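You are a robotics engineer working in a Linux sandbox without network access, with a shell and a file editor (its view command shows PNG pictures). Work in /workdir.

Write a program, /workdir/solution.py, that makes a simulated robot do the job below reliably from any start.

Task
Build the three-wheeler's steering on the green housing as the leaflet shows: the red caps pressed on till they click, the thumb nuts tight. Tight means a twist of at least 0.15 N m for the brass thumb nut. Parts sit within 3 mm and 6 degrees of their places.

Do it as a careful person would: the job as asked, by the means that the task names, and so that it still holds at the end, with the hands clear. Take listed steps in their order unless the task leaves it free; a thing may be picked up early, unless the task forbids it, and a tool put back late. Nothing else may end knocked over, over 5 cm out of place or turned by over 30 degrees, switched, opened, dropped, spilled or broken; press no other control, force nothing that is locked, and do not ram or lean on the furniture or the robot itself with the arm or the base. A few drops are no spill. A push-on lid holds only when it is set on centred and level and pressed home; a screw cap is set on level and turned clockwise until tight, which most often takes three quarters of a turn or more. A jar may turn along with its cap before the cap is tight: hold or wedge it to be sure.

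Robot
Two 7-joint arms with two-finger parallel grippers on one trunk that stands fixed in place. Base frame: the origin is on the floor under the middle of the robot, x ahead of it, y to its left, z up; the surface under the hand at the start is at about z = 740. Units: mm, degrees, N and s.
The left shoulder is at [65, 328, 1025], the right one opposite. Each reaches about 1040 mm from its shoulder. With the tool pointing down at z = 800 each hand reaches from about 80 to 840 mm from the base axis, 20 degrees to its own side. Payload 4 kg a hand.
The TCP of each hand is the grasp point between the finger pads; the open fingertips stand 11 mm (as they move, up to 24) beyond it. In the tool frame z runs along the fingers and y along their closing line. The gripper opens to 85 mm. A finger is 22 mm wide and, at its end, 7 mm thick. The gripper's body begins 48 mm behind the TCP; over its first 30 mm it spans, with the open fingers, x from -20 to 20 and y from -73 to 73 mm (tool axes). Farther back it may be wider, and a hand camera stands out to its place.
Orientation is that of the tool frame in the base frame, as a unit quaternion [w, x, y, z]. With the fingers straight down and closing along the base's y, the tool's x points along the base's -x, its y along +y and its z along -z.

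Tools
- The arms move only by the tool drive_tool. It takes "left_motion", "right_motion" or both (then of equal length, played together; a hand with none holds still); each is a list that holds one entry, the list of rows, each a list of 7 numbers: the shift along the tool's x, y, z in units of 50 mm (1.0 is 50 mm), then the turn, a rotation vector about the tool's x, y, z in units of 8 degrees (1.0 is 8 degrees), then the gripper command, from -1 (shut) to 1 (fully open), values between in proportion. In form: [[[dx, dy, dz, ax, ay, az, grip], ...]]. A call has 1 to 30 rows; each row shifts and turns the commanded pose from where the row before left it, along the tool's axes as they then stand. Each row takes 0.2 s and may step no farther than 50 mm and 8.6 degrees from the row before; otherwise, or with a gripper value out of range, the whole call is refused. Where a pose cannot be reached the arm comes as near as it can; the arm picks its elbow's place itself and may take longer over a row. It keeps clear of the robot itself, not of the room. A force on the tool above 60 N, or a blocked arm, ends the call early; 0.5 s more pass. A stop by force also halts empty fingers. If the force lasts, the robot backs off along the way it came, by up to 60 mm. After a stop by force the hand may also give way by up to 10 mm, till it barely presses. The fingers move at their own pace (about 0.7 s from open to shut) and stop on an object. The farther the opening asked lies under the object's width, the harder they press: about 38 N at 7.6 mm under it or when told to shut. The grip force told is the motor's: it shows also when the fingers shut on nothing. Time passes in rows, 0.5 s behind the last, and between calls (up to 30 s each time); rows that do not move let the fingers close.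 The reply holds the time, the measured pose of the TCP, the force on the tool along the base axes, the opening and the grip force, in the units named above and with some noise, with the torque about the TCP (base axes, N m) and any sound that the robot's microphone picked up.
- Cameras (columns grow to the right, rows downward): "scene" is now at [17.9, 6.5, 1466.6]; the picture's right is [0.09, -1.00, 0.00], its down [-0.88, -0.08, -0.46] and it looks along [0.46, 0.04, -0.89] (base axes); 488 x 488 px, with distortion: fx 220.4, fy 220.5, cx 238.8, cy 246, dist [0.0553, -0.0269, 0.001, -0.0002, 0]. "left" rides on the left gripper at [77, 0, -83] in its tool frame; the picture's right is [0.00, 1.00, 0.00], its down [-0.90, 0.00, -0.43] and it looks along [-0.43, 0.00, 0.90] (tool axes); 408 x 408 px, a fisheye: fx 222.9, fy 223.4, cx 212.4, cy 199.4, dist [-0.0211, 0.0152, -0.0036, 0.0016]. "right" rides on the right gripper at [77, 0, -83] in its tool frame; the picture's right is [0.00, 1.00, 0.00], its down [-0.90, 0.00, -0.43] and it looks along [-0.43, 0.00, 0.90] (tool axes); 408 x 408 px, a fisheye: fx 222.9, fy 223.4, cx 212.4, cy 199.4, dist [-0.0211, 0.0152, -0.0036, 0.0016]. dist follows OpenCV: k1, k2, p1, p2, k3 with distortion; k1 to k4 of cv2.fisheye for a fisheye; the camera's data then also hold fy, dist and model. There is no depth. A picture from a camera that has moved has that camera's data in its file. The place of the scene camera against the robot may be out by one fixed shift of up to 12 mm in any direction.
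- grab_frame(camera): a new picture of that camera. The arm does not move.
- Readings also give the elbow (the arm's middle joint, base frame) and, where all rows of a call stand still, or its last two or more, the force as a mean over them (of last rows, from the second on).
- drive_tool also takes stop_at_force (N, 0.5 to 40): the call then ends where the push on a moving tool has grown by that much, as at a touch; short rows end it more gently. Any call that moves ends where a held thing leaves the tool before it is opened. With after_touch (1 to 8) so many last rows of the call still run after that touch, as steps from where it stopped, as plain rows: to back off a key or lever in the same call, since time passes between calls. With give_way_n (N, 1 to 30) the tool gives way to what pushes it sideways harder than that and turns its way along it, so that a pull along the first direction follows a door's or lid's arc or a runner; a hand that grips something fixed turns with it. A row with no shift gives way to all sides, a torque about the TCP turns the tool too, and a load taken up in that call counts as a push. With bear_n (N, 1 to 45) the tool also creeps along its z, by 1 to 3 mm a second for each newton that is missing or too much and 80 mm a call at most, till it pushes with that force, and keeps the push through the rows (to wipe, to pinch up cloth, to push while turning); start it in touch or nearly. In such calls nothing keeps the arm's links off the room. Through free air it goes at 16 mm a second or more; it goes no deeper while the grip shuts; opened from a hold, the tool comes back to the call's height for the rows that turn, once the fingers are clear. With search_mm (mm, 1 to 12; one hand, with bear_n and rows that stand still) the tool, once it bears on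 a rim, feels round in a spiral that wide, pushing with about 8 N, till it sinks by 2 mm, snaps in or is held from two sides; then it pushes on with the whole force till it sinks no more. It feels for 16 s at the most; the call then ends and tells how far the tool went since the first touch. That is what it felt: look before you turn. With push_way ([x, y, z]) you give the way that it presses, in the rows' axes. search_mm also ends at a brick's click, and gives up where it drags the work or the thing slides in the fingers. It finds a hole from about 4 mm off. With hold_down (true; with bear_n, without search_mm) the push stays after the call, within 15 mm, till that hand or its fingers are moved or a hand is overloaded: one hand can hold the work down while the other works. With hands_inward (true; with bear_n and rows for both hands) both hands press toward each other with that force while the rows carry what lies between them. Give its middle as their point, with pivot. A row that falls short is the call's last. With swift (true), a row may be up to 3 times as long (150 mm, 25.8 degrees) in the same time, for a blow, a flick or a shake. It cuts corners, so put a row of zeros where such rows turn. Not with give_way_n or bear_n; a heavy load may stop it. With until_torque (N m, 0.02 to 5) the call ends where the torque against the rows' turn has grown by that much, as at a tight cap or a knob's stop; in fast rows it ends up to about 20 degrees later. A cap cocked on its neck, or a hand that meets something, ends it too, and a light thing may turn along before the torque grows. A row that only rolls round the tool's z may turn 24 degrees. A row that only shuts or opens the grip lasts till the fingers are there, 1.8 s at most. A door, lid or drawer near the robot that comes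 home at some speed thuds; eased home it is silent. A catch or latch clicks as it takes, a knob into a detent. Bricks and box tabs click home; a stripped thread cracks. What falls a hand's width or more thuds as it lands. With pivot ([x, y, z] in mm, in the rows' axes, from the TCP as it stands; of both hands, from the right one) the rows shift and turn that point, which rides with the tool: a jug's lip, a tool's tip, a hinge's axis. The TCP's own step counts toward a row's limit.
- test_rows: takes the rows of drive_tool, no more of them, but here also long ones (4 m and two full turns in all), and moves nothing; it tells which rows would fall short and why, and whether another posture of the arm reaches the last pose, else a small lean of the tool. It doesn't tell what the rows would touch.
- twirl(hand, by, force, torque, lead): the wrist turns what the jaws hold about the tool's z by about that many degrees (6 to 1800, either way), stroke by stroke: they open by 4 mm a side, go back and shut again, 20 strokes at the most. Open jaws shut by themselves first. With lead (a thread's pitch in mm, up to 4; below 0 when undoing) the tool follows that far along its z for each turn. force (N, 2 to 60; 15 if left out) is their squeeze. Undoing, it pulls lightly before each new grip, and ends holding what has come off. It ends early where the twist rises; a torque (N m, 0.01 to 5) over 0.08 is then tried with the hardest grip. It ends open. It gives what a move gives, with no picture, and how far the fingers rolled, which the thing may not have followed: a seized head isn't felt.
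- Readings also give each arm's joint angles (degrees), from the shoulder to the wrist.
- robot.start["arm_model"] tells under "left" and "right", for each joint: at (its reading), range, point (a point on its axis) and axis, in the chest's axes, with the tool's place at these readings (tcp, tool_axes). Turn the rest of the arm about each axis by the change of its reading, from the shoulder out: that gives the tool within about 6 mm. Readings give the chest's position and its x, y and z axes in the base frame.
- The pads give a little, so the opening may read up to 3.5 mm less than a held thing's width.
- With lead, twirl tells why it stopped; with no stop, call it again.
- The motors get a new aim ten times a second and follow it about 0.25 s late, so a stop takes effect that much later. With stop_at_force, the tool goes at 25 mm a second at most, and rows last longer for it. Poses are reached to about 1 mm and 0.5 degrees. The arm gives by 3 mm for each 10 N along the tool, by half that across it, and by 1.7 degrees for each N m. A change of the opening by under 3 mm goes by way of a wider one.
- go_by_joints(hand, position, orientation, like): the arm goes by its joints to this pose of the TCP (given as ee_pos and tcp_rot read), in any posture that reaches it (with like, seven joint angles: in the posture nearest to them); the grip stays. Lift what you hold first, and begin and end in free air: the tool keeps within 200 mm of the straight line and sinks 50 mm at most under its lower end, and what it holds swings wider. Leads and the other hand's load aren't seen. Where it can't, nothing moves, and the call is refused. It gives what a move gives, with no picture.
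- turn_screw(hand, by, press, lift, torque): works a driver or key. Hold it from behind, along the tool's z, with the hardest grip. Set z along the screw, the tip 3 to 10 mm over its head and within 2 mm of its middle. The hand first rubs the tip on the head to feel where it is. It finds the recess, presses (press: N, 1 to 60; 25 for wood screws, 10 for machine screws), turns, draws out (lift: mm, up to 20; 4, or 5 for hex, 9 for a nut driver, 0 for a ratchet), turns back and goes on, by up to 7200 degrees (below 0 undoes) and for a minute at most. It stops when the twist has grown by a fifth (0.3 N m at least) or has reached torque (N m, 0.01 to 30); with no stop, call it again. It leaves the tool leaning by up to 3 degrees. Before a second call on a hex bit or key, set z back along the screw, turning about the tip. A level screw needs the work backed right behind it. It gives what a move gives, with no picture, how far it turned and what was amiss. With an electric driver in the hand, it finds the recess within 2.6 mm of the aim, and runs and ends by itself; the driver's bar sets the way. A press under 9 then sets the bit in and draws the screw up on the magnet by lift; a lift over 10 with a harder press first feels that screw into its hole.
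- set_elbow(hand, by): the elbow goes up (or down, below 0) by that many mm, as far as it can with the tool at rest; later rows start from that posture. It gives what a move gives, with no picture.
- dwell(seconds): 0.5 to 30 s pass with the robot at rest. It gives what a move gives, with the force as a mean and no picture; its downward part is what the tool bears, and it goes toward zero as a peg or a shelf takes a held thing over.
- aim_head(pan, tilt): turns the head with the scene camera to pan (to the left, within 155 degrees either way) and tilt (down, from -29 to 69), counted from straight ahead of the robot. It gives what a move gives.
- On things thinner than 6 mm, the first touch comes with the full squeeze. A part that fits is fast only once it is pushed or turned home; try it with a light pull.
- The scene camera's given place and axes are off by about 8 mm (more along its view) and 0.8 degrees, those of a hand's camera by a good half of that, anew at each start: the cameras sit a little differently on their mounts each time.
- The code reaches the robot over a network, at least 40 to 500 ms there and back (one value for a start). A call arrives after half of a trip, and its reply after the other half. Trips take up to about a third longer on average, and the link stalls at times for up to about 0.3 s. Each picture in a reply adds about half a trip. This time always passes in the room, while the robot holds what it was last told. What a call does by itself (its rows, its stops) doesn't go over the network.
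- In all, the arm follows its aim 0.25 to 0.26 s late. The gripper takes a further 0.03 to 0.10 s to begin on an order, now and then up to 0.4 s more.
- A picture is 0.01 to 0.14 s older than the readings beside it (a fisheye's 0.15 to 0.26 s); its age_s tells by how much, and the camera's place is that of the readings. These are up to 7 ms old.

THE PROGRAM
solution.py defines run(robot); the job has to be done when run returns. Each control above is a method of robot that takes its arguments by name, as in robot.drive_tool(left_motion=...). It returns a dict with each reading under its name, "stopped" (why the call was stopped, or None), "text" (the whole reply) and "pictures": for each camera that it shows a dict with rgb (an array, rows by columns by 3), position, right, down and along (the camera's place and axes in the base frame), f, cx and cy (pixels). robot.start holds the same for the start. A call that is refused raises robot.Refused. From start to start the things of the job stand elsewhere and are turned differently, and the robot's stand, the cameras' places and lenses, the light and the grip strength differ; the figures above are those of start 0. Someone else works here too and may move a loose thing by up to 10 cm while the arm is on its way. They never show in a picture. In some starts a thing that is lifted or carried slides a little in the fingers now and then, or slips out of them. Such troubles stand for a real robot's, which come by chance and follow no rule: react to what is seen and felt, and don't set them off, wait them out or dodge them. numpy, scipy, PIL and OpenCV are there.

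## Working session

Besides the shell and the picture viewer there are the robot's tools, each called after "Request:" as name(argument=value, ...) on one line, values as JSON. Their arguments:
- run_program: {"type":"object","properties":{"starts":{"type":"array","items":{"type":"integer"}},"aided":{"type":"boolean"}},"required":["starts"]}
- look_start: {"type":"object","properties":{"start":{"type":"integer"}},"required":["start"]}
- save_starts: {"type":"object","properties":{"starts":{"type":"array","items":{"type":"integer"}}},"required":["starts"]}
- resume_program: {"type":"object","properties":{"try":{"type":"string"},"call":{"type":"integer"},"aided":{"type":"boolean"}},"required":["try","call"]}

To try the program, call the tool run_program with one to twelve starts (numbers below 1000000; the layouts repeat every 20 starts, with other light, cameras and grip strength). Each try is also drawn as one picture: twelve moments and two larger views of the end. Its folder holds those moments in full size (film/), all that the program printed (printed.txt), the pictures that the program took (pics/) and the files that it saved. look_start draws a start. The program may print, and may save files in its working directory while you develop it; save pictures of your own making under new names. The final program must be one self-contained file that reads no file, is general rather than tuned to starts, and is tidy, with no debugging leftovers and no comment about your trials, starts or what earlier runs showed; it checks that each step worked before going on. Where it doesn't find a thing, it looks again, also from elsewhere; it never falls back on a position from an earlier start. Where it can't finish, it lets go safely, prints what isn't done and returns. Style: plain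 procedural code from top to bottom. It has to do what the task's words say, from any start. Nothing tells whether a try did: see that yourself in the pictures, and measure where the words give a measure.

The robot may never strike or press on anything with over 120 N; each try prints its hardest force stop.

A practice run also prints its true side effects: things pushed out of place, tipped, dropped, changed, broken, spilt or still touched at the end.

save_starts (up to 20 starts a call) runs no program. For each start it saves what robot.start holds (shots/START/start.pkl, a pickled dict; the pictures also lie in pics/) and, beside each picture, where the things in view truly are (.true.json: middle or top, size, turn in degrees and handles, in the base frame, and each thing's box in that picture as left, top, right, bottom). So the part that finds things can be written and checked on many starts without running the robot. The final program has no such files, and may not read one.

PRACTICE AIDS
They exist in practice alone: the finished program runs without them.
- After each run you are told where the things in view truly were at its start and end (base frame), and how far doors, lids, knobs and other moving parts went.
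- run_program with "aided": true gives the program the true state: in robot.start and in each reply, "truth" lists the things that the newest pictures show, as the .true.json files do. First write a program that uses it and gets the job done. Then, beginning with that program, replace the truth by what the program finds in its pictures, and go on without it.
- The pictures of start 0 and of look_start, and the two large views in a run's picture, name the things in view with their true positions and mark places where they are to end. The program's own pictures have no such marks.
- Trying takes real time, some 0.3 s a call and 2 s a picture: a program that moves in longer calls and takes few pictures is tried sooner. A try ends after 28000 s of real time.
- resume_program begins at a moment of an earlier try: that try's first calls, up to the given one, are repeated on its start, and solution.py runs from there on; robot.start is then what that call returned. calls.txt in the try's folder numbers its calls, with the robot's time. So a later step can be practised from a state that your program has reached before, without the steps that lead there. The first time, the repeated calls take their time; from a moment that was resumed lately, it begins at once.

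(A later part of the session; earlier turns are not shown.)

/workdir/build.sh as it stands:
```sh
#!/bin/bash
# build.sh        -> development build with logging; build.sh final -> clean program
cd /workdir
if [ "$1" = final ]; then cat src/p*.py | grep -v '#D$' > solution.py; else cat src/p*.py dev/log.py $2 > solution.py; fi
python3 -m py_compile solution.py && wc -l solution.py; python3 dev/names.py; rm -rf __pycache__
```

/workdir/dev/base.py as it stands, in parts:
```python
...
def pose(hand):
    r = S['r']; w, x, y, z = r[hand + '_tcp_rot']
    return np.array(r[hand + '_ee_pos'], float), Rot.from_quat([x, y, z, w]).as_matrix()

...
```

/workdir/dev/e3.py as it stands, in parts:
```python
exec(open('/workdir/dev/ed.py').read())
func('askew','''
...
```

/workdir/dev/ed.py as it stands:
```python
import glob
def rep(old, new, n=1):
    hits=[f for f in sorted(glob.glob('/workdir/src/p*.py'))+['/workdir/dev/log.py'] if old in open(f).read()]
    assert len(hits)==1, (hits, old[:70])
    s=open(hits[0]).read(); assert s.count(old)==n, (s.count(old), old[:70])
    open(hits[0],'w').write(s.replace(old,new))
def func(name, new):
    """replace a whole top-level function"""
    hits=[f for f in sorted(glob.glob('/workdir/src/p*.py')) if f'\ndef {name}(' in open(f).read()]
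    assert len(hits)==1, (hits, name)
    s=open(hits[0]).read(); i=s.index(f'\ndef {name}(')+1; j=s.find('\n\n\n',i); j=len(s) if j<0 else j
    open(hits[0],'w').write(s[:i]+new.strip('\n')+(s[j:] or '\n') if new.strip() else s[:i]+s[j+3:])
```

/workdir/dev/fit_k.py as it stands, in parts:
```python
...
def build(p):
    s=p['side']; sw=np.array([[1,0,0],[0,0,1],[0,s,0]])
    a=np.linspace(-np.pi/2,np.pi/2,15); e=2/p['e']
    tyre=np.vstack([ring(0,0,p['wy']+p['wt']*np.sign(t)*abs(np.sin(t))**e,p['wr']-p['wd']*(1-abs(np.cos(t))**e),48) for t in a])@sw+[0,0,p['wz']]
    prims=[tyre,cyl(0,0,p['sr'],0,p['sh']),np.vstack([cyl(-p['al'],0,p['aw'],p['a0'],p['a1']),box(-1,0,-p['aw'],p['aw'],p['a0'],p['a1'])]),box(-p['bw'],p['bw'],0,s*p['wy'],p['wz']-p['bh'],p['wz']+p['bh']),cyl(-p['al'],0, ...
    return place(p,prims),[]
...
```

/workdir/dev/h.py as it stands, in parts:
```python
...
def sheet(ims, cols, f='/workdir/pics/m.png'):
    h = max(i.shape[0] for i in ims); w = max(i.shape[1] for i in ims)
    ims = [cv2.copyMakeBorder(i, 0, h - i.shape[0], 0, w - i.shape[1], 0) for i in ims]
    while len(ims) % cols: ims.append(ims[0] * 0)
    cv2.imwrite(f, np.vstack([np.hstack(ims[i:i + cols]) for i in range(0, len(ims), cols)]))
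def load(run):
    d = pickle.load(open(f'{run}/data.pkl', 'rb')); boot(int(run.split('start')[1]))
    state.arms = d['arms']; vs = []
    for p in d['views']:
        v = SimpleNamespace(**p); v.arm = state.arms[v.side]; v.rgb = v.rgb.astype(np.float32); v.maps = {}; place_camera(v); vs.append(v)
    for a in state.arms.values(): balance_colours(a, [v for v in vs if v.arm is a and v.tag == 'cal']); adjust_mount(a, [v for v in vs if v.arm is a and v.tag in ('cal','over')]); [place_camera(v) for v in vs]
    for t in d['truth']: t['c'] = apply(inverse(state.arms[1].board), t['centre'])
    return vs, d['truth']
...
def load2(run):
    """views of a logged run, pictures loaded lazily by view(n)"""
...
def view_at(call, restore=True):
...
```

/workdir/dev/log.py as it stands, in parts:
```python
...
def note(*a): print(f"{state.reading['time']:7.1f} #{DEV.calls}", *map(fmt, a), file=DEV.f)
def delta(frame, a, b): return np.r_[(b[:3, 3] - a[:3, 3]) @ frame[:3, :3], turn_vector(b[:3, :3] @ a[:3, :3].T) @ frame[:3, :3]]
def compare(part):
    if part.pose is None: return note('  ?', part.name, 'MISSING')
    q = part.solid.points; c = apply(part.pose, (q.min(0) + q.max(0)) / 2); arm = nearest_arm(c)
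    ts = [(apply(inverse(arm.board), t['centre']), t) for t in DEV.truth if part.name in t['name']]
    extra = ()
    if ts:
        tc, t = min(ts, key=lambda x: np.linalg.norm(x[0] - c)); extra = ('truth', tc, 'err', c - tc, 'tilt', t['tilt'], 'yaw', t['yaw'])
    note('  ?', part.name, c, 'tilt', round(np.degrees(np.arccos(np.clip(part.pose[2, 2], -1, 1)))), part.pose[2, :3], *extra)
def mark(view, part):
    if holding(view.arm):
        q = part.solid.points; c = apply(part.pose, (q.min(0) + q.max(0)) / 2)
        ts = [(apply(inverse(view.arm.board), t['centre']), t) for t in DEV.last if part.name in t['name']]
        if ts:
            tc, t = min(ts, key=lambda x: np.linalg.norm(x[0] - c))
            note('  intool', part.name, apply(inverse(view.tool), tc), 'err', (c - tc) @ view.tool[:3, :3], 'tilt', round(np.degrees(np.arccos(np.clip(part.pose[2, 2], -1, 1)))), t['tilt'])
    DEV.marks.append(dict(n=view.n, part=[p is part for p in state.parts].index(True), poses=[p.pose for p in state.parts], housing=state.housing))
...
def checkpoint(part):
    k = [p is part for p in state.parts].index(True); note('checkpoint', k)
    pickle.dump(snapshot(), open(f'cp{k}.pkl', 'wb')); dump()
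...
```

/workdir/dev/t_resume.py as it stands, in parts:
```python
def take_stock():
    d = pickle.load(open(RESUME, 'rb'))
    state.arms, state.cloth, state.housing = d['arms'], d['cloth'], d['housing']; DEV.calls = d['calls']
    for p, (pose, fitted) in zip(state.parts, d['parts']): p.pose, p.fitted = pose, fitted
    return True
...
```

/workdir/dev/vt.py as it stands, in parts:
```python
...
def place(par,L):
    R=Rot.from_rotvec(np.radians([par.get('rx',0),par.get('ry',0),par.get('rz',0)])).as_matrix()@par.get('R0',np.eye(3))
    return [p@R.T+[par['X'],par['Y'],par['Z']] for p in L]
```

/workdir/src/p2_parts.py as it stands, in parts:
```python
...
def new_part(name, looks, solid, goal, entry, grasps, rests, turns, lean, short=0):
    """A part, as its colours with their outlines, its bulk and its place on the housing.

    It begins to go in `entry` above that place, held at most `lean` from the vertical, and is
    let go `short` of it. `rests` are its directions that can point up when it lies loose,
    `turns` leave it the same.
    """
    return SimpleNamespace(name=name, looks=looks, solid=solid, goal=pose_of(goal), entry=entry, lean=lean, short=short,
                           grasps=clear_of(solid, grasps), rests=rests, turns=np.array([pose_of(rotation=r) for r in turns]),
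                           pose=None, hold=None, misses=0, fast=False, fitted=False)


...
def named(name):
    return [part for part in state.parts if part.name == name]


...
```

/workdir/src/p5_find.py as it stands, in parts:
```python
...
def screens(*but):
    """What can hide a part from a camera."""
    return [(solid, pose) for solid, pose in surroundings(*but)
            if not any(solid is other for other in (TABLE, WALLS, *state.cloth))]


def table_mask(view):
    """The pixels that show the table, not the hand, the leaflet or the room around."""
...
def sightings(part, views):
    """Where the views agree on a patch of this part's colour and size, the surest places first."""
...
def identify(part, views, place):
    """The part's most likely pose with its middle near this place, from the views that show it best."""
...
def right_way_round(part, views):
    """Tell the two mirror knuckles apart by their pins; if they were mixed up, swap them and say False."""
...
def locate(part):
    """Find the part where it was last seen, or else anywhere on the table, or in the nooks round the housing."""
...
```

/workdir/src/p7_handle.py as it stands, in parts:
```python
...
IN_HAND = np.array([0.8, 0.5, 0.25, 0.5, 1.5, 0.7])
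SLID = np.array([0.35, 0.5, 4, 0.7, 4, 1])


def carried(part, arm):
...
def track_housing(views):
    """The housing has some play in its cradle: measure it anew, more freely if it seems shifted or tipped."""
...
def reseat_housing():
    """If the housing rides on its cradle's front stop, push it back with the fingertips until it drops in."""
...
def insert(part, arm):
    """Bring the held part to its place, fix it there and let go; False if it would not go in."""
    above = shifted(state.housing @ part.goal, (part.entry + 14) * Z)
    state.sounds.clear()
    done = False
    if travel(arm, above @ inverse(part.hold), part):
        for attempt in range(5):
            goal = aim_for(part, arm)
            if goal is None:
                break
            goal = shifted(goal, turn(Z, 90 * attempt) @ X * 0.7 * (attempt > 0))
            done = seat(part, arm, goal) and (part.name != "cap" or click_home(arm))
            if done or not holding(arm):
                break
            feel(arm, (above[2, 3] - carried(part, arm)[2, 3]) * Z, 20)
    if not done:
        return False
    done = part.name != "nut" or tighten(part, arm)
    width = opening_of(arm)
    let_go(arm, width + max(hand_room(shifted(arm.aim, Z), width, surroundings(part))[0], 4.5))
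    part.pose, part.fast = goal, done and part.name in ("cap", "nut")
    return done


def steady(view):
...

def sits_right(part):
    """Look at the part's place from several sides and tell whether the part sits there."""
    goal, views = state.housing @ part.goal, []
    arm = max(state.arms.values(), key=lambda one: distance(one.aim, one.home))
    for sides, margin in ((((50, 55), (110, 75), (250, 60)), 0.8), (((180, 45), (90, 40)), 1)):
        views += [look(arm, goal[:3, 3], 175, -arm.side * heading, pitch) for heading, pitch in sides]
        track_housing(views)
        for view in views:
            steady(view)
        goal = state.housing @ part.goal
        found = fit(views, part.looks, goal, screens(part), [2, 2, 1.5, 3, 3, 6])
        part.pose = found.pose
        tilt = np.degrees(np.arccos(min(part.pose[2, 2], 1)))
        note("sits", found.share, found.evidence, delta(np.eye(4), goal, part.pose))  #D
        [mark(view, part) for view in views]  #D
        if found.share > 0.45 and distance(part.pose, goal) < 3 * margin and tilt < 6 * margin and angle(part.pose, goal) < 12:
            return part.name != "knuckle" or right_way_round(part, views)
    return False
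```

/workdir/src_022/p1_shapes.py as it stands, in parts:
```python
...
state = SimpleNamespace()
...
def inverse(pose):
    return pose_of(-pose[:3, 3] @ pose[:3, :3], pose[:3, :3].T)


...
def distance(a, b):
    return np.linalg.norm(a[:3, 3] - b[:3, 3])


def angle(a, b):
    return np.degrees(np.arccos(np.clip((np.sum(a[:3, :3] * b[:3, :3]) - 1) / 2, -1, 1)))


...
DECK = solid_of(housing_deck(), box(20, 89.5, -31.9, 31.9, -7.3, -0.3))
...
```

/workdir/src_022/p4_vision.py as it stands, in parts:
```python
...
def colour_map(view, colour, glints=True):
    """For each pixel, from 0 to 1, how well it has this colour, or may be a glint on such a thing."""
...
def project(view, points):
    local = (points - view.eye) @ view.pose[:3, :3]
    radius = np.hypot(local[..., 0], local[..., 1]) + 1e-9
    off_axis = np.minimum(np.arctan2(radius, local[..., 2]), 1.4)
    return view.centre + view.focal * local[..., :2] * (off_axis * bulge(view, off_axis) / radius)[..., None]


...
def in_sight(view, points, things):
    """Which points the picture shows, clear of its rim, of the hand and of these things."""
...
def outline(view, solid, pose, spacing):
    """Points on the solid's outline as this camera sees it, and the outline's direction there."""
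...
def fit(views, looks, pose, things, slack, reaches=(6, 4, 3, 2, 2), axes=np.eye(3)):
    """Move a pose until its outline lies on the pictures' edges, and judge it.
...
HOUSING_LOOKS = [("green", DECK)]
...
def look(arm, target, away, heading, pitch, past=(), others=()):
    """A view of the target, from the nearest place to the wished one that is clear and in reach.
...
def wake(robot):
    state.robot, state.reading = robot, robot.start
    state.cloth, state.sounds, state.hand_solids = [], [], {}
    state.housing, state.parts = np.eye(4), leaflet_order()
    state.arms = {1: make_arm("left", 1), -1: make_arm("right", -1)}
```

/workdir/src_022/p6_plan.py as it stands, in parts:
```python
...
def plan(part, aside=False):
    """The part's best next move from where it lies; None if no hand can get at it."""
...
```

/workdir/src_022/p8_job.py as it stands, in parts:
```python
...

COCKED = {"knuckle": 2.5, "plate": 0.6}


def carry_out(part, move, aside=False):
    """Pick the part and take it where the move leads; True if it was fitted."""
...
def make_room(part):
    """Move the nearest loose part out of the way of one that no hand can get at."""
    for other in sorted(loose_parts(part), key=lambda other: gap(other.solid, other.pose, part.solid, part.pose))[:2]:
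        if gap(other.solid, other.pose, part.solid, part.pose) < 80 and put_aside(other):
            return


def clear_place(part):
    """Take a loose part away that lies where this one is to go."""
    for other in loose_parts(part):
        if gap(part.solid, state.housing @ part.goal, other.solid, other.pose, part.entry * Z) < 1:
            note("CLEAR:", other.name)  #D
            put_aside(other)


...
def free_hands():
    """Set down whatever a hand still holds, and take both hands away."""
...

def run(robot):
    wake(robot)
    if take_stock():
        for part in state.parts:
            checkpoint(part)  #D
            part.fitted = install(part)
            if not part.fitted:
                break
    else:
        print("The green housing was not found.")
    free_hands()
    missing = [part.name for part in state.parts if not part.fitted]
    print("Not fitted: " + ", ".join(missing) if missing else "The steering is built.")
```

```bash
cd /workdir && export OMP_NUM_THREADS=1 OPENBLAS_NUM_THREADS=1 && python3 - <<'E'
exec(open('dev/ed.py').read())
func('steady','''def add_views(views, place, sides=((50, 55), (110, 75), (250, 60))):
    """Add views of a place on the housing, and correct each camera's place by the housing's outline."""
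    arm = max(state.arms.values(), key=lambda one: distance(one.aim, one.home))
    views += [look(arm, place, 175, -arm.side * heading, pitch) for heading, pitch in sides]
    track_housing(views)
    things = [(solid, pose) for solid, pose in screens() if solid is not DECK]
    for view in views:
        found = fit([view], HOUSING_LOOKS, state.housing, things, [1, 1, 0.5, 0.2, 0.2, 0.3], (3, 2, 2))
        view.pose = state.housing @ inverse(found.pose) @ view.pose
        view.eye = view.pose[:3, 3]
''')
func('sits_right','''def sits_right(part, views):
    """Whether these views of the part's place, or else two more, show it sitting there."""
    for margin in (0.8, 1):
        if margin == 1:
            add_views(views, part.goal[:3, 3], ((180, 45), (90, 40)))
        goal = state.housing @ part.goal
        found = fit(views, part.looks, goal, screens(part), SEATED)
        part.pose = found.pose
        tilt = np.degrees(np.arccos(min(part.pose[2, 2], 1)))
        note("sits", found.share, found.evidence, delta(np.eye(4), goal, part.pose))  #D
        [mark(view, part) for view in views]  #D
        if found.share > 0.45 and distance(part.pose, goal) < 3 * margin and tilt < 6 * margin and angle(part.pose, goal) < 12:
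            return part.name != "knuckle" or right_way_round(part, views)
    return False


def check_work(part, inserted):
    """Check that a part just put in sits right, and that none fitted before has left its place."""
    views, earlier = [], [other for other in state.parts if other.fitted]
    add_views(views, part.goal[:3, 3])
    part.fitted = inserted and sits_right(part, views)
    for other in earlier:
        found = fit(views, other.looks, other.pose, screens(other), SEATED)
        if found.evidence < -12 or distance(found.pose, state.housing @ other.goal) > 6.5:
            note("DOUBT:", other.name, found.share, found.evidence, delta(np.eye(4), state.housing @ other.goal, found.pose))  #D
            own = []
            add_views(own, other.goal[:3, 3])
            other.fitted = sits_right(other, own)
''')
rep('''SLID = np.array([0.35, 0.5, 4, 0.7, 4, 1])
''','''SLID = np.array([0.35, 0.5, 4, 0.7, 4, 1])
SEATED = np.array([2, 2, 1.5, 3, 3, 6])
''')
E
cat src/p6*.py; sed -n 1,120p src/p1*.py
```

```text
# ---------------------------------------------------------------- choosing grasps

APPROACH = 55.0
REGRASP_COST = 4.0
PADS_BELOW = {"plate": 12, "bush": 6, "cap": 5, "nut": 3}
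SPOTS = ([(x, y) for x in (-175, -215, -260) for y in range(-400, 401, 100)]
         + [(15, y * s) for y in (180, 290, 470) for s in SIDES])


def reach_costs(arm, tools, lean=73, back=APPROACH):
    """How awkward each tool pose is for this arm; infinite if out of reach or leaning over too far."""
    leans = np.degrees(np.arccos(np.clip(-tools[..., 2, 2], -1, 1)))
    worst = strain(arm, np.array([tools, pose_of(25 * Z) @ tools, tools @ pose_of(-back * Z)])).max(0)
    return np.where(leans > lean, np.inf, 3 * worst ** 2 + (leans / 45) ** 2)


def hand_room(tool, width, things):
    """How much wider than `width` the fingers can open on their way to this pose, and the cost of the tightness."""
    way = -APPROACH * tool[:3, 2]
    hard = [(solid, pose) for solid, pose in things if not any(solid is cloth for cloth in state.cloth)]
    behind = clearance(hand_solids(width)[2], tool, things, way) - 6
    for spare, cost in ((16, 0), (9, 0.4), (4.5, 1.5)) if behind > 0 else ():
        fingers, links, _ = hand_solids(width + spare + 1)
        room = min(behind, clearance(fingers, tool, hard, way))
        if room > 0.3:
            room = min(room, clearance(links, tool, things, way) - 1.5, clearance(fingers, shifted(tool, way), hard, 90 * Z))
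        if room > 0.3:
            return spare, cost + max(0, 1 - room / 4)
    return 0, np.inf


def grasp_costs(grasps, poses, things, **limits):
    """The cost of each grasp of a part in each pose, as [pose, hand, grasp]."""
    tools = np.asarray(poses)[:, None] @ [grasp.pose for grasp in grasps]
    costs = np.stack([reach_costs(arm, tools, **limits) for arm in state.arms.values()], 1) + [grasp.cost / 2 for grasp in grasps]
    for p, g in np.argwhere(np.isfinite(costs.min(1))):
        costs[p, :, g] += hand_room(tools[p, g], grasps[g].width, things)[1]
    return costs


def askew(grasp, by):
    """A deep wheel grasp begun this many degrees out of the wheel's plane: the squeeze then rights the wheel."""
    depth, skew = 37.3 - DEEP_GRIP, np.radians(by)
    width = 12 + 12 / np.cos(skew) + (depth + 12 * skew) * np.tan(skew)
    way = np.sign(grasp.pose[1, 1] * grasp.pose[1, 3])
    change = turned_about(np.eye(4), (fingertip(24) - depth) * Z, turn(X, way * by))
    change = change @ pose_of([0, way * (width / 2 - 12), 12 * skew + fingertip(24) - fingertip(width)])
    return new_grasp(grasp.pose @ change, width, grasp.cost + 1.4 + (by / 21) ** 2 if grasp.kind == "deep" else np.inf)


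def ways_to_pick(part):
    """The part's like poses, each with the grasps as they are begun, and their costs."""
    poses, things = part.pose @ part.turns, surroundings(part)
    ways, costs = [(pose, part.grasps) for pose in poses], [grasp_costs(part.grasps, poses, things)]
    for by in (12, 24, 36) if part.name == "knuckle" else ():
        ways.append((part.pose, [askew(grasp, by) for grasp in part.grasps]))
        costs.append(grasp_costs(ways[-1][1], poses, things))
    return ways, np.vstack(costs)


def free_spots(part):
    space = solid_of(cylinder(0, 0, radius_of(part) + 8, 4, 90, 12))
    things = [thing for thing in surroundings(part) if thing[0] is not TABLE]
    spots = [np.array([*spot, ground(spot)]) for spot in SPOTS]
    return [spot for spot in spots if clearance(space, pose_of(spot), things) > 3]


def resting_places(part):
    """Poses in which the part could be put down on free ground, with the likely cost of each grasp there."""
    spots, bare_table, poses, costs = free_spots(part), [(TABLE, pose_of(-TABLE_Z * Z))], [], []
    ups = unit([[1, 0, 0.15], [0, 0.195, 1]]) if part.name == "rod" else part.rests
    for up in ups if spots else []:
        rest = pose_of(rotation=up_turn(up))
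        x, y, _ = apply(rest, part.looks[0][1].middles[0])
        rest = shifted(rest, [-x, -y, PADS_BELOW.get(part.name, 0) - lowest(part, rest)])
        tools = (rest @ part.turns)[:, None] @ [grasp.pose for grasp in part.grasps]
        moves = np.array([pose_of(spot, turn(Z, yaw)) for spot in spots for yaw in range(0, 360, 30)])
        table = np.full((len(moves), 2, len(part.grasps)), np.inf)
        for t, g in np.argwhere(tools[..., 2, 2] < -0.28):
            cost = part.grasps[g].cost / 2 + hand_room(tools[t, g], part.grasps[g].width, bare_table)[1]
            for a, arm in enumerate(state.arms.values()):
                table[:, a, g] = np.minimum(table[:, a, g], cost + reach_costs(arm, moves @ tools[t, g]))
        poses += list(moves @ rest)
        costs += list(table)
    return poses, np.array(costs)


def best_move(part, here, at_end, onward=0, rest=None):
    """The cheapest hand and grasp, from their costs here and for each of the part's like poses at the end."""
    totals = here + at_end + onward
    t, a, g = np.unravel_index(totals.argmin(), totals.shape)
    return SimpleNamespace(arm=state.arms[SIDES[a]], grasp=part.grasps[g], choice=(a, g), cost=totals.min(),
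                           rest=rest, turn=part.turns[t])


def by_way_of_table(part, here, there, limit):
    """The first move of the best way to the goal with up to three new grasps; None if none is cheaper than `limit`."""
    places, costs = resting_places(part)
    things, checked = surroundings(part), {}
    while places and len(checked) < 400:
        onward = there
        for _ in range(3):
            again = (costs + onward).min(1) + REGRASP_COST
            via = costs + again.min(1)[:, None, None]
            onward = np.minimum(there, via.min(0))
        n, a, g = np.unravel_index((here + via).argmin(), via.shape)
        if here[a, g] + via[n, a, g] >= limit:
            break
        unchecked = [k for k in (g, again[n].argmin()) if (n, k) not in checked]
        if not unchecked:
            only = np.where(np.arange(len(part.grasps)) == g, again[n].min(), np.inf)
            return best_move(part, here, checked[n, g], only, places[n])
        for k in unchecked:
            checked[n, k] = grasp_costs([part.grasps[k]], places[n] @ part.turns, things)
            costs[n, :, k] = checked[n, k].min(0)[:, 0] - 0.3
    return None


def route(part, here, aside):
    """The best hand and grasp, given their costs here, and where to take the part with them.

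    That is its place on the housing if one grasp will do, else a better pose on the table.
    """
    goals = shifted(state.housing @ part.goal, part.short * Z) @ part.turns
    at_goal = grasp_costs(part.grasps, goals, surroundings(part), lean=part.lean, back=25)
    at_goal[..., [grasp.kind == "makeshift" for grasp in part.grasps]] = np.inf
    move = best_move(part, here, at_goal, np.inf if aside else 0)
    if move.cost > here.min() + at_goal.min() + REGRASP_COST:
        move = by_way_of_table(part, here, at_goal.min(0), move.cost) or move
    return move if np.isfinite(move.cost) else None


def plan(part, aside=False):
    """The part's best next move from where it lies; None if no hand can get at it."""
    ways, picks = ways_to_pick(part)
    move = route(part, picks.min(0), aside)
    if move:
        move.pose, begun = ways[picks[(slice(None), *move.choice)].argmin()]
        move.begun = begun[move.choice[1]]
    elif part.grasps[-1].kind != "makeshift" and part.name != "knuckle":
        usual = part.grasps
        part.grasps = usual + clear_of(part.solid, makeshift(usual))
        move = plan(part, aside)
        note("makeshift", move is not None)  #D
        part.grasps = usual
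    return move


def replan(part, arm, grasp, aside):
    """The best move for the held part, as it now sits in the fingers."""
    part.grasps.append(new_grasp(inverse(part.hold), grasp.width, 0, grasp.kind))
    here = np.full((2, len(part.grasps)), np.inf)
    here[SIDES.index(arm.side), -1] = 0
    move = route(part, here, aside)
    part.grasps.pop()
    return move


"""Build the three-wheeler's steering on the green housing, step by step as the leaflet shows.

Every part is found by fitting its outline to the hand cameras' pictures, picked with a grasp
that is checked for reach and clearance, measured again in the fingers and lowered by touch.

Poses are 4 x 4 matrices in the board's frame: the origin lies on top of the housing midway
between its kingpins, x points away from the robot, y to its left, z up. Units: mm, degrees, N.
"""
from types import SimpleNamespace

import cv2
import numpy as np
from scipy.ndimage import gaussian_filter1d
from scipy.spatial.transform import Rotation

X, Y, Z = np.eye(3)
state = SimpleNamespace()


# ---------------------------------------------------------------- poses

def unit(v):
    v = np.asarray(v, float)
    return v / np.sqrt((v * v).sum(-1, keepdims=True) + 1e-24)


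def turn(axis, degrees=1.0):
    return cv2.Rodrigues(np.radians(degrees) * np.asarray(axis, float))[0]


def turn_vector(rotation):
    return np.degrees(Rotation.from_matrix(rotation).as_rotvec())


def pose_of(place=(0, 0, 0), rotation=None):
    pose = np.eye(4)
    pose[:3, 3] = place
    if rotation is not None:
        pose[:3, :3] = rotation
    return pose


def inverse(pose):
    return pose_of(-pose[:3, 3] @ pose[:3, :3], pose[:3, :3].T)


def apply(pose, points):
    return np.asarray(points, float) @ pose[:3, :3].T + pose[:3, 3]


def shifted(pose, by):
    return pose_of(pose[:3, 3] + by, pose[:3, :3])


def backed(pose, by):
    """A tool's pose drawn back along its fingers."""
    return shifted(pose, -by * pose[:3, 2])


def turned_about(pose, point, rotation):
    return pose_of(point + rotation @ (pose[:3, 3] - point), rotation @ pose[:3, :3])


def distance(a, b):
    return np.linalg.norm(a[:3, 3] - b[:3, 3])


def angle(a, b):
    return np.degrees(np.arccos(np.clip((np.sum(a[:3, :3] * b[:3, :3]) - 1) / 2, -1, 1)))


def up_turn(direction):
    """The shortest rotation that makes this direction point up."""
    direction = unit(direction)
    axis = np.cross(direction, Z) if abs(direction[2]) < 0.999999 else X
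    return turn(unit(axis), np.degrees(np.arccos(np.clip(direction[2], -1, 1))))


# ---------------------------------------------------------------- solids
# A solid is a union of convex lumps, each given by its corner points.

BEARINGS = unit(np.unique(np.round(
    [turn(axis, a) @ np.roll(axis, 1) for axis in (X, Y, Z) for a in np.arange(0, 360, 22.5)]
    + [unit([x, y, z]) for x in (-1, 1) for y in (-1, 1) for z in (-1, 1)], 6) + 0.0, axis=0))


def box(x0, x1, y0, y1, z0, z1):
    return np.array([[x, y, z] for x in (x0, x1) for y in (y0, y1) for z in (z0, z1)], float)


def bevelled(x, y, z):
    return np.vstack([box(-1, 1, -1, 1, -1, 1) * ([x, y, z] - 0.7 * (1 - axis)) for axis in (X, Y, Z)])


def cylinder(x, y, radius, z0, z1, sides=24):
    a = np.arange(sides) * 2 * np.pi / sides
    return np.vstack([np.c_[x + radius * np.cos(a), y + radius * np.sin(a), np.full(sides, z)]
                      for z in sorted({z0, z1})])


def solid_of(*lumps):
    points = np.vstack(lumps)
    starts = np.cumsum([0] + [len(lump) for lump in lumps[:-1]])
    middles = np.array([(lump.min(0) + lump.max(0)) / 2 for lump in lumps])
    radii = np.array([np.linalg.norm(lump - m, axis=1).max() for lump, m in zip(lumps, middles)])
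    return SimpleNamespace(lumps=lumps, points=points, starts=starts, middles=middles, radii=radii,
                           bounds=np.maximum.reduceat(points @ BEARINGS.T, starts))


def gap(solid, pose, other, other_pose, sweep=(0, 0, 0)):
    """The least clearance between two solids while the first one shifts by `sweep`."""
    relative = inverse(other_pose) @ pose
    sweep = np.asarray(sweep, float) @ other_pose[:3, :3]
    middles = apply(relative, solid.middles) @ BEARINGS.T + np.minimum(BEARINGS @ sweep, 0)
    rough = (middles[:, None] - other.bounds).max(2) - solid.radii[:, None]
    if rough.min() > 15:
        return rough.min()
    axes = relative[:3, :3].T
    across = unit(np.cross(axes[:, None], np.eye(3)).reshape(9, 3) + 1e-9)
    ways = np.vstack([BEARINGS, BEARINGS @ axes, across, -across])
```

```bash
cd /workdir && export OMP_NUM_THREADS=1 OPENBLAS_NUM_THREADS=1 && python3 - <<'E'
exec(open('dev/ed.py').read())
func('add_views','''def place_views(part, sides=((50, 55), (110, 75), (250, 60))):
    """Views of a part's place, with each camera's place corrected by the housing's outline."""
    arm = max(state.arms.values(), key=lambda one: distance(one.aim, one.home))
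    views = [look(arm, (state.housing @ part.goal)[:3, 3], 175, -arm.side * heading, pitch) for heading, pitch in sides]
    track_housing(views)
    things = [(solid, pose) for solid, pose in screens() if solid is not DECK]
    for view in views:
        found = fit([view], HOUSING_LOOKS, state.housing, things, [1, 1, 0.5, 0.2, 0.2, 0.3], (3, 2, 2))
        view.pose = state.housing @ inverse(found.pose) @ view.pose
        view.eye = view.pose[:3, 3]
    return views
'''.replace("sides=((50, 55), (110, 75), (250, 60))):","sides=((50, 55), (110, 75), (250, 60)), views=()):").replace(
"    views = [look(arm, (state.housing @ part.goal)[:3, 3], 175, -arm.side * heading, pitch) for heading, pitch in sides]\n",
"    place = (state.housing @ part.goal)[:3, 3]\n    views = [*views, *(look(arm, place, 175, -arm.side * heading, pitch) for heading, pitch in sides)]\n"))
rep('''            add_views(views, part.goal[:3, 3], ((180, 45), (90, 40)))''','''            views = place_views(part, ((180, 45), (90, 40)), views)''')
func('check_work','''def amiss(part, views, margin):
    """Whether these views show that a fitted part has left its place."""
    found = fit(views, part.looks, part.pose, screens(part), SEATED)
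    return found.evidence < -12 or distance(found.pose, state.housing @ part.goal) > margin


def check_work(part, inserted):
    """Check that a part just put in sits right, and that none fitted before has left its place."""
    views, earlier = place_views(part), [other for other in state.parts if other.fitted]
    part.fitted = inserted and sits_right(part, views)
    for other in earlier:
        if amiss(other, views, 6.5):
            other.fitted = not amiss(other, place_views(other), 4.5)
            note("DOUBT:", other.name, other.fitted)  #D
''')
rep('''    part.pose, part.fast = goal, done and part.name in ("cap", "nut")
''','''    part.pose, part.fast = goal, done and part.name in ("cap", "nut")
    for other in named("knuckle") if part.name == "rod" else ():
        other.pose = state.housing @ other.goal
''')
func('attempt','''def is_fast(part):
    """Whether the part has been clicked or screwed on, or is held in its place by one that has."""
    return part.fast or any(other.fitted for other in named(HELD_BY.get(part.name)))


def attempt(part):
    """Find the part and make its next move; False if nothing could be tried."""
    note("=====", part.name, part.goal[1, 3])  #D
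    reseat_housing()
    clear_place(part)
    if not locate(part):
        note("NOT FOUND")  #D
        return False
    compare(part)  #D
    off = distance(part.pose, state.housing @ part.goal)
    if is_fast(part) and off < 10:
        part.fitted = off < 3
        return part.fitted
    move = plan(part)
    if not move:
        note("NO PLAN")  #D
        make_room(part)
        return True
    inserted = carry_out(part, move)
    if inserted or move.rest is None:
        check_work(part, inserted)
        compare(part)  #D
    return True
''')
rep('''COCKED = {"knuckle": 2.5, "plate": 0.6}
''','''COCKED = {"knuckle": 2.5, "plate": 0.6}
HELD_BY = {"block": "cap", "bush": "cap", "knuckle": "cap", "rod": "cap", "plate": "nut"}
''')
func('install','''def build():
    """Work on the first part that is not yet fitted, until all are or one has had its share of tries."""
    while not all(part.fitted for part in state.parts):
        part = next(part for part in state.parts if not part.fitted)
        if not part.tries: checkpoint(part)  #D
        if len(part.tries) == 16 or part.tries.count(False) == 3:
            return
        try:
            part.tries.append(attempt(part))
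        except (state.robot.Refused, ValueError, cv2.error) as trouble:
            print("A step had to be broken off:", trouble)
            note("EXCEPTION", __import__("traceback").format_exc())  #D
            part.tries.append(True)
            free_hands()
''')
func('run','''def run(robot):
    wake(robot)
    try:
        if take_stock():
            build()
        else:
            print("The green housing was not found.")
        free_hands()
    except robot.Refused as refusal:
        print("The robot refused a move:", refusal)
    missing = [part.name for part in state.parts if not part.fitted]
    print("Not fitted: " + ", ".join(missing) if missing else "The steering is built.")
''')
rep("pose=None, hold=None, misses=0, fast=False, fitted=False)","pose=None, hold=None, misses=0, tries=[], fast=False, fitted=False)")
E
./build.sh; cat dev/t_resume.py dev/t_slip.py; cat dev/ev.sh
```

```text
1987 solution.py
unused: {'os', 'copy'}

def take_stock():
    d = pickle.load(open(RESUME, 'rb'))
    state.arms, state.cloth, state.housing = d['arms'], d['cloth'], d['housing']; DEV.calls = d['calls']
    for p, (pose, fitted) in zip(state.parts, d['parts']): p.pose, p.fitted = pose, fitted
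    return True
_install = install
def install(part): return part.fitted or _install(part)
def make_arm(*a): return None

_travel = travel
DEV.rng = None; DEV.dropped = []
def travel(arm, goal, held=None):
    if DEV.rng is None: DEV.rng = np.random.default_rng(int(abs(state.robot.start['left_ee_pos'][0]) * 10))
    if held and np.hypot(*(goal @ held.hold)[:2, 3]) < 100 and not any(held is p for p in DEV.dropped) and DEV.rng.random() < 0.3:
        DEV.dropped.append(held)
        way = swing(arm, shifted(arm.aim, (goal[2, 3] - arm.aim[2, 3]) * Z), goal)
        pose = way[int(len(way) * DEV.rng.uniform(0.3, 1))]
        while clearance(held.solid, pose @ held.hold, surroundings(held)) < 12 or min(clearance(s, pose, surroundings(held)) for s in hand_solids(opening_of(arm) + 20)) < 5: pose = shifted(pose, 10 * Z)
        if np.isfinite(strain(arm, pose)) and _travel(arm, pose, held):
            note("TEST: drop", held.name, (pose @ held.hold)[:3, 3])
            set_fingers(arm, opening_of(arm) + 20); set_fingers(arm, 0)
            return False
    return _travel(arm, goal, held)
#!/bin/bash
# unusual events of the runs
for d in /workdir/runs/$1; do echo "## ${d##*/} $(tail -1 $d/log.txt)"; python3 - $d/log.txt <<'PY'
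import sys,re
cur=None; seen={}; 
for l in open(sys.argv[1]):
    l=re.sub(' +',' ',l.strip()); w=l.split(' ',2); b=w[2]
    if b.startswith('====='):
        again=b==cur; cur=b
        if not again: continue
    elif not re.search(r'NO PLAN|NOT FOUND|LOST|REPLAN|TRAVEL|no travel|MISSING|examined.*False|^! (?!.*snap)(?!twirl.*rose to)|draw out|caught False|rest \(|[A-Z]{4,}:',b): continue
    k=(cur,b[:8]); seen[k]=seen.get(k,0)+1
    if seen[k]<=2: print(' ',w[1],(cur or '')[6:].replace('.00',''),'|','again' if b.startswith('==') else b[:170])
PY
done
```

```bash
cd /workdir && export OMP_NUM_THREADS=1 OPENBLAS_NUM_THREADS=1 && sed -n 120,230p src/p1*.py; cat > dev/c18.py <<'E'
exec(open('/workdir/dev/h.py').read())
load2(sys.argv[1]); k=int(sys.argv[2]); true=np.array(eval(sys.argv[3]),float)
cp=pickle.load(open(RUN+'/cp0.pkl','rb'))
vs=[view_at(v['call']) for v in D['views'] if v['call']<=cp['calls']]
state.housing=np.eye(4)
for p,(pose,_) in zip(state.parts,cp['parts']): p.pose,p.fitted=pose,False
p=state.parts[k]; p.pose=None
print(np.array(sightings(p,vs)))
ims=[]
for v in sorted(vs,key=lambda v:np.linalg.norm(v.eye-true)):
    if not in_sight(v,true[None],[])[0]: continue
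    c=project(v,true); m=colour_map(v,p.looks[0][0],False)*table_mask(v)
    a=cv2.getRectSubPix(np.ascontiguousarray(v.rgb[...,::-1]).astype(np.uint8),(150,150),tuple(map(float,c)))
    b=cv2.getRectSubPix((np.dstack([m]*3)*255).astype(np.uint8),(150,150),tuple(map(float,c)))
    ims.append(cv2.resize(np.vstack([a,b]),None,fx=1.5,fy=1.5))
sheet(ims[:6],6)
f=identify(p,vs,true); print(f.share,f.evidence,f.pose[:3,3],f.pose[2,:3])
E
python3 dev/c18.py 022_start48 7 141,124,-22
```

```text
    ways = np.vstack([BEARINGS, BEARINGS @ axes, across, -across])
    low = np.minimum.reduceat(ways @ apply(relative, solid.points).T, solid.starts, axis=1)
    high = np.maximum.reduceat(ways @ other.points.T, other.starts, axis=1)
    low += np.minimum(ways @ sweep, 0)[:, None]
    return (low[:, :, None] - high[:, None]).max(0).min()


def clearance(solid, pose, things, sweep=(0, 0, 0)):
    return min([gap(solid, pose, other, at, sweep) for other, at in things], default=99.0)


def inside(point, things, margin=0.0):
    return any((BEARINGS @ apply(inverse(pose), point) < solid.bounds + margin).all(1).any() for solid, pose in things)


def hidden(eye, points, things, margin=1.0):
    """Which points have one of the things between them and the eye."""
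    result = np.zeros(len(points), bool)
    for solid, pose in things if len(points) else []:
        ways = pose[:3, :3] @ BEARINGS.T
        start, run = (eye - pose[:3, 3]) @ ways, (points - eye) @ ways + 1e-9
        for bounds in solid.bounds[(start + np.minimum(run.min(0), 0) < solid.bounds + margin).all(1)]:
            share = (bounds + margin - start) / run
            result |= np.where(run < 0, share, 0).max(1) < np.where(run > 0, share, 0.975).min(1)
    return result


def in_the_way(things, eyes, place, radius):
    """The things' lumps that may hide a ball of this radius from one of the eyes."""
    line = np.vstack([np.linspace(eye, place, 30) for eye in eyes])
    kept = []
    for solid, pose in things:
        beyond = (apply(inverse(pose), line) @ BEARINGS.T)[:, None] - solid.bounds
        near = (beyond.max(2) < np.tile(np.linspace(8, radius + 8, 30), len(eyes))[:, None]).any(0)
        if near.any():
            kept.append((SimpleNamespace(bounds=solid.bounds[near]), pose))
    return kept


def housing_deck():
    corners = [(20.1, 70.1), (-40.9, 70.1), (-73.2, 50.8)]
    rim = np.vstack([cylinder(x, s * y, 14.5, 0, 0) for x, y in corners for s in (1, -1)])
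    rim = cv2.convexHull(rim[:, :2].astype(np.float32))[:, 0]
    return np.array([[x, y, z] for x, y in rim for z in (-7.3, -0.3)], float)


def tyre(y, z):
    rings = [cylinder(0, 0, 37.3 + 12.65 * np.cos(a), 12 * np.sin(a), 12 * np.sin(a), 40)
             for a in np.radians(np.arange(-90, 91, 18))]
    return np.vstack(rings)[:, [0, 2, 1]] + [0, y, z]


TABLE_Z, BOARD_Z, WALL_Y = -52.0, -40.0, 600.0
SIDES = (1, -1)
DECK = solid_of(housing_deck(), box(20, 89.5, -31.9, 31.9, -7.3, -0.3))
FITTINGS = solid_of(
    box(-61.3, -58.7, -34.3, 34.3, 0, 7), box(-41.3, -38.7, -34.3, 34.3, 0, 7),
    *[lump for s in SIDES for lump in (
        cylinder(0, 68 * s, 4, 0, 42, 8), cylinder(0, 32 * s, 8, 0, 28.5, 8),
        cylinder(0, 32 * s, 3, 28.5, 47, 8), box(-61, -39, 31.7 * s, 34.3 * s, 0, 7),
        box(-84.5, -70.8, 14 * s, 23.3 * s, 0, 12))])
BOARD = solid_of(
    box(-120, 180, -380, 380, TABLE_Z, BOARD_Z), box(-101, 48, -55, 55, BOARD_Z, -3.5),
    *[lump for s in SIDES for lump in (
        cylinder(105, 265 * s, 9, BOARD_Z, 0, 8), cylinder(105, 265 * s, 4, 0, 20, 8),
        box(124, 156, 101 + 45 * s, 109 + 45 * s, BOARD_Z, -23),
        box(118, 162, -109 + 45 * s, -101 + 45 * s, BOARD_Z, -30),
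        *[cylinder(-70, y * s, 7, BOARD_Z, -32, 8) for y in (195, 255, 315)])])
TABLE = solid_of(box(-400, 400, -900, WALL_Y, -100, TABLE_Z))
LEAFLET = solid_of(np.array([[x, y, z] for x, z in ((195, TABLE_Z), (318, 215), (390, 215), (390, TABLE_Z))
                             for y in (-211, 211)], float))
WALLS = solid_of(box(-900, 500, WALL_Y, 900, -100, 900), box(400, 700, -900, 900, -100, 900))


def fingertip(opening):
    """How far the fingertips stand beyond the TCP at this opening."""
    return np.sqrt(57.15 ** 2 - (opening / 2 - 6) ** 2) - 32.85


def hand_solids(opening):
    """The fingers' ends, their links and the back of the hand, in the tool's frame."""
    key = round(opening)
    if key not in state.hand_solids:
        y, tip = key / 2, fingertip(key)
        fingers = []
        links = [np.vstack([box(-15, 15, -18, 18, -50, -48), box(-20, 20, -42, 42, -100, -80)])]
        for s in SIDES:
            fingers += [box(-11, 11, s * y, s * (y + 7), tip - 38, tip),
                        box(-7.5, 7.5, s * (y + 6), s * (y + 13), tip - 38, tip - 7.5),
                        box(-14, 14, s * (y + 1), s * (y + 14), tip - 52, tip - 37)]
            links.append(np.vstack([box(-19.5, 19.5, s * (y + 6), s * (y + 14), tip - 52, tip - 40),
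                                    box(-8, 8, s * (y + 14), s * (y + 31), tip - 56, tip - 43),
                                    box(-8, 8, s * 40, s * (65 + y / 5), -80, -62),
                                    box(-19.5, 19.5, s * 8, s * 20, -85, -75)]))
        back = [cylinder(0, 0, 42, -350, -97, 12), box(-57, -28, -20, 20, -120, -78),
                box(64, 101, -17, 17, -118, -80), box(30, 82, -46, 46, -165, -140)]
        state.hand_solids[key] = solid_of(*fingers), solid_of(*links), solid_of(*back)
    return state.hand_solids[key]


def surroundings(*but):
    """Everything known to stand in the room as (solid, pose), except these parts."""
    things = [(solid, np.eye(4)) for solid in (TABLE, BOARD, LEAFLET, WALLS, *state.cloth)]
    things += [(DECK, state.housing), (FITTINGS, state.housing)]
    return things + [(part.solid, part.pose) for part in state.parts
                     if part.pose is not None and not any(part is other for other in but)]


[[ 169.4    41.65  -26.82]
 [ 136.61   94.4    -9.6 ]
 [ 221.8   -21.59  -43.  ]
 [ 198.79   77.37  -43.  ]
 [ 238.64 -475.09  -43.  ]
 [ -41.4  -574.98  -36.32]
 [ -54.69  591.68  -36.16]
 [ 175.13    2.14  -24.1 ]]
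0.8046818060498889 178.8693582740509 [141.18 125.26 -24.45] [-0.26 -0.18  0.95]
```

View /workdir/pics/m.png

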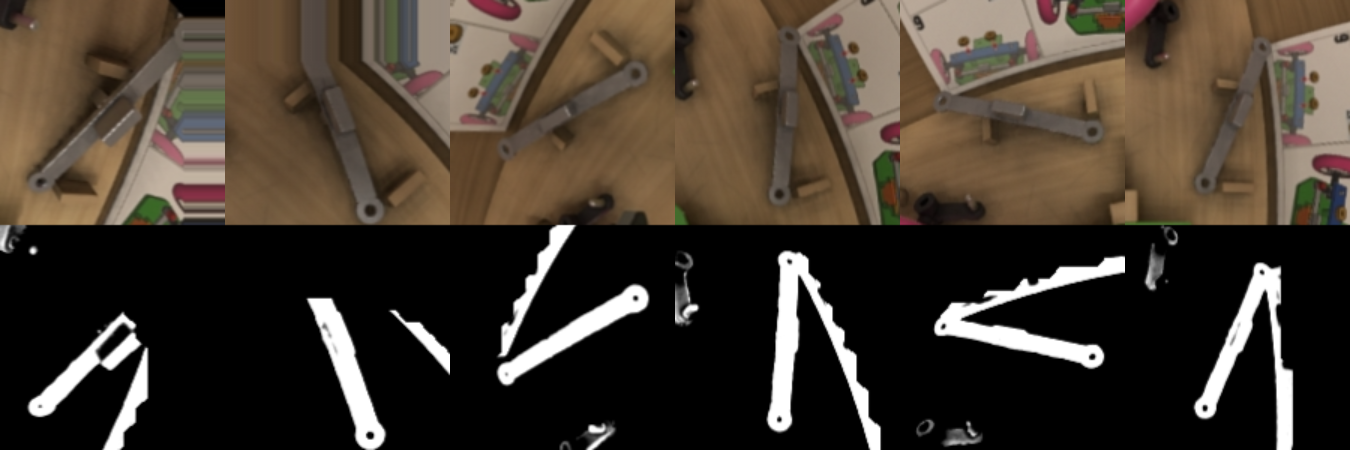

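```bash
cd /workdir && python3 - <<'E'
import json,glob,numpy as np
for s in range(20):
    T={}
    for f in glob.glob(f'shots/{s}/pics/*.true.json'):
        d=json.load(open(f))
        for t in (d if isinstance(d,list) else d.get('things',[])): T.setdefault(t['name'],t)
    if s==0: print(list(T))
    h=[t for n,t in T.items() if 'housing' in n][0]
    print(s,[(n[:10],(np.array(t['centre'])-h['centre']).tolist(),t.get('yaw'),t.get('tilt')) for n,t in T.items() if ('leaflet' in n or 'rod' in n or 'board' in n) and 'centre' in t])
E
export OMP_NUM_THREADS=1 OPENBLAS_NUM_THREADS=1; python3 dev/c18.py 022_start57 7 150,82,-20
```

```text
['white nylon bush', 'pink wheel knuckle', 'yellow return block', 'silver track rod', 'blue clamp plate', 'orange reflector', 'red push-on cap', 'brass thumb nut', 'green steering housing']
0 [('silver tra', [46.0, 140.0, -42.0], -13.0, 0)]
1 [('silver tra', [139.0, 105.0, -39.0], -90.0, 0), ('steering b', [29.0, 0.0, -35.0], -90.0, 0)]
2 [('silver tra', [-16.0, 421.0, -61.0], -18.0, 106), ('steering b', [29.0, 0.0, -35.0], -90.0, 0)]
3 [('silver tra', [138.0, 105.0, -39.0], -90.0, 0), ('steering b', [28.0, 0.0, -35.0], -90.0, 0)]
4 [('silver tra', [-11.0, 178.0, -42.0], -106.0, 0), ('steering b', [28.0, 0.0, -35.0], -90.0, 0)]
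5 [('silver tra', [67.0, 216.0, -42.0], 2.0, 0), ('steering b', [28.0, 0.0, -35.0], -90.0, 0)]
6 [('silver tra', [139.0, 105.0, -39.0], -90.0, 0), ('steering b', [29.0, 0.0, -35.0], -90.0, 0)]
7 [('silver tra', [139.0, 105.0, -39.0], -90.0, 0), ('steering b', [29.0, 0.0, -35.0], -90.0, 0)]
8 [('silver tra', [139.0, 125.0, -41.0], 66.0, 11), ('steering b', [28.0, 0.0, -35.0], -90.0, 0)]
9 [('silver tra', [70.0, 203.0, -42.0], 166.0, 0), ('steering b', [28.0, 0.0, -35.0], -90.0, 0)]
10 [('silver tra', [120.0, 183.0, -41.0], -84.0, 11), ('steering b', [28.0, 0.0, -35.0], -90.0, 0)]
11 [('silver tra', [63.0, 165.0, -42.0], -39.0, 0), ('steering b', [29.0, 0.0, -35.0], -90.0, 0), ('steering l', [293.0, -1.0, 62.0], -90.0, 0)]
12 [('silver tra', [101.0, 353.0, -42.0], -124.0, 0), ('steering b', [28.0, 0.0, -35.0], -90.0, 0), ('steering l', [290.0, 0.0, 62.0], -90.0, 0)]
13 [('silver tra', [-34.0, 185.0, -42.0], 92.0, 0), ('steering b', [28.0, 0.0, -35.0], -90.0, 0)]
14 [('silver tra', [138.0, 105.0, -39.0], -90.0, 0), ('steering b', [28.0, 0.0, -35.0], -90.0, 0)]
15 [('silver tra', [139.0, 105.0, -39.0], -90.0, 0), ('steering b', [29.0, 0.0, -35.0], -90.0, 0)]
16 [('silver tra', [84.0, 155.0, -41.0], -16.0, 11), ('steering b', [28.0, 0.0, -35.0], -90.0, 0)]
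17 [('silver tra', [149.0, 82.0, -39.0], -76.0, 0), ('steering b', [29.0, 0.0, -35.0], -90.0, 0)]
18 [('silver tra', [136.0, 75.0, -39.0], 91.0, 0), ('steering b', [28.0, 0.0, -35.0], -90.0, 0)]
19 [('silver tra', [138.0, 105.0, -39.0], -90.0, 0), ('steering b', [28.0, 0.0, -35.0], -90.0, 0)]
[[ 170.29   34.42  -30.64]
 [ 230.35   28.63  -43.  ]
 [ 185.72   66.8   -43.  ]
 [ -45.66 -570.21  -36.18]
 [  99.24 -543.11  -36.97]
 [ -53.2   593.42  -36.06]
 [ 188.76  553.95  -36.19]
 [ 224.1  -171.91  -36.2 ]]
0.6627625903501234 134.79720884961327 [151.05  82.16 -22.89] [-0.  0.  1.]
```

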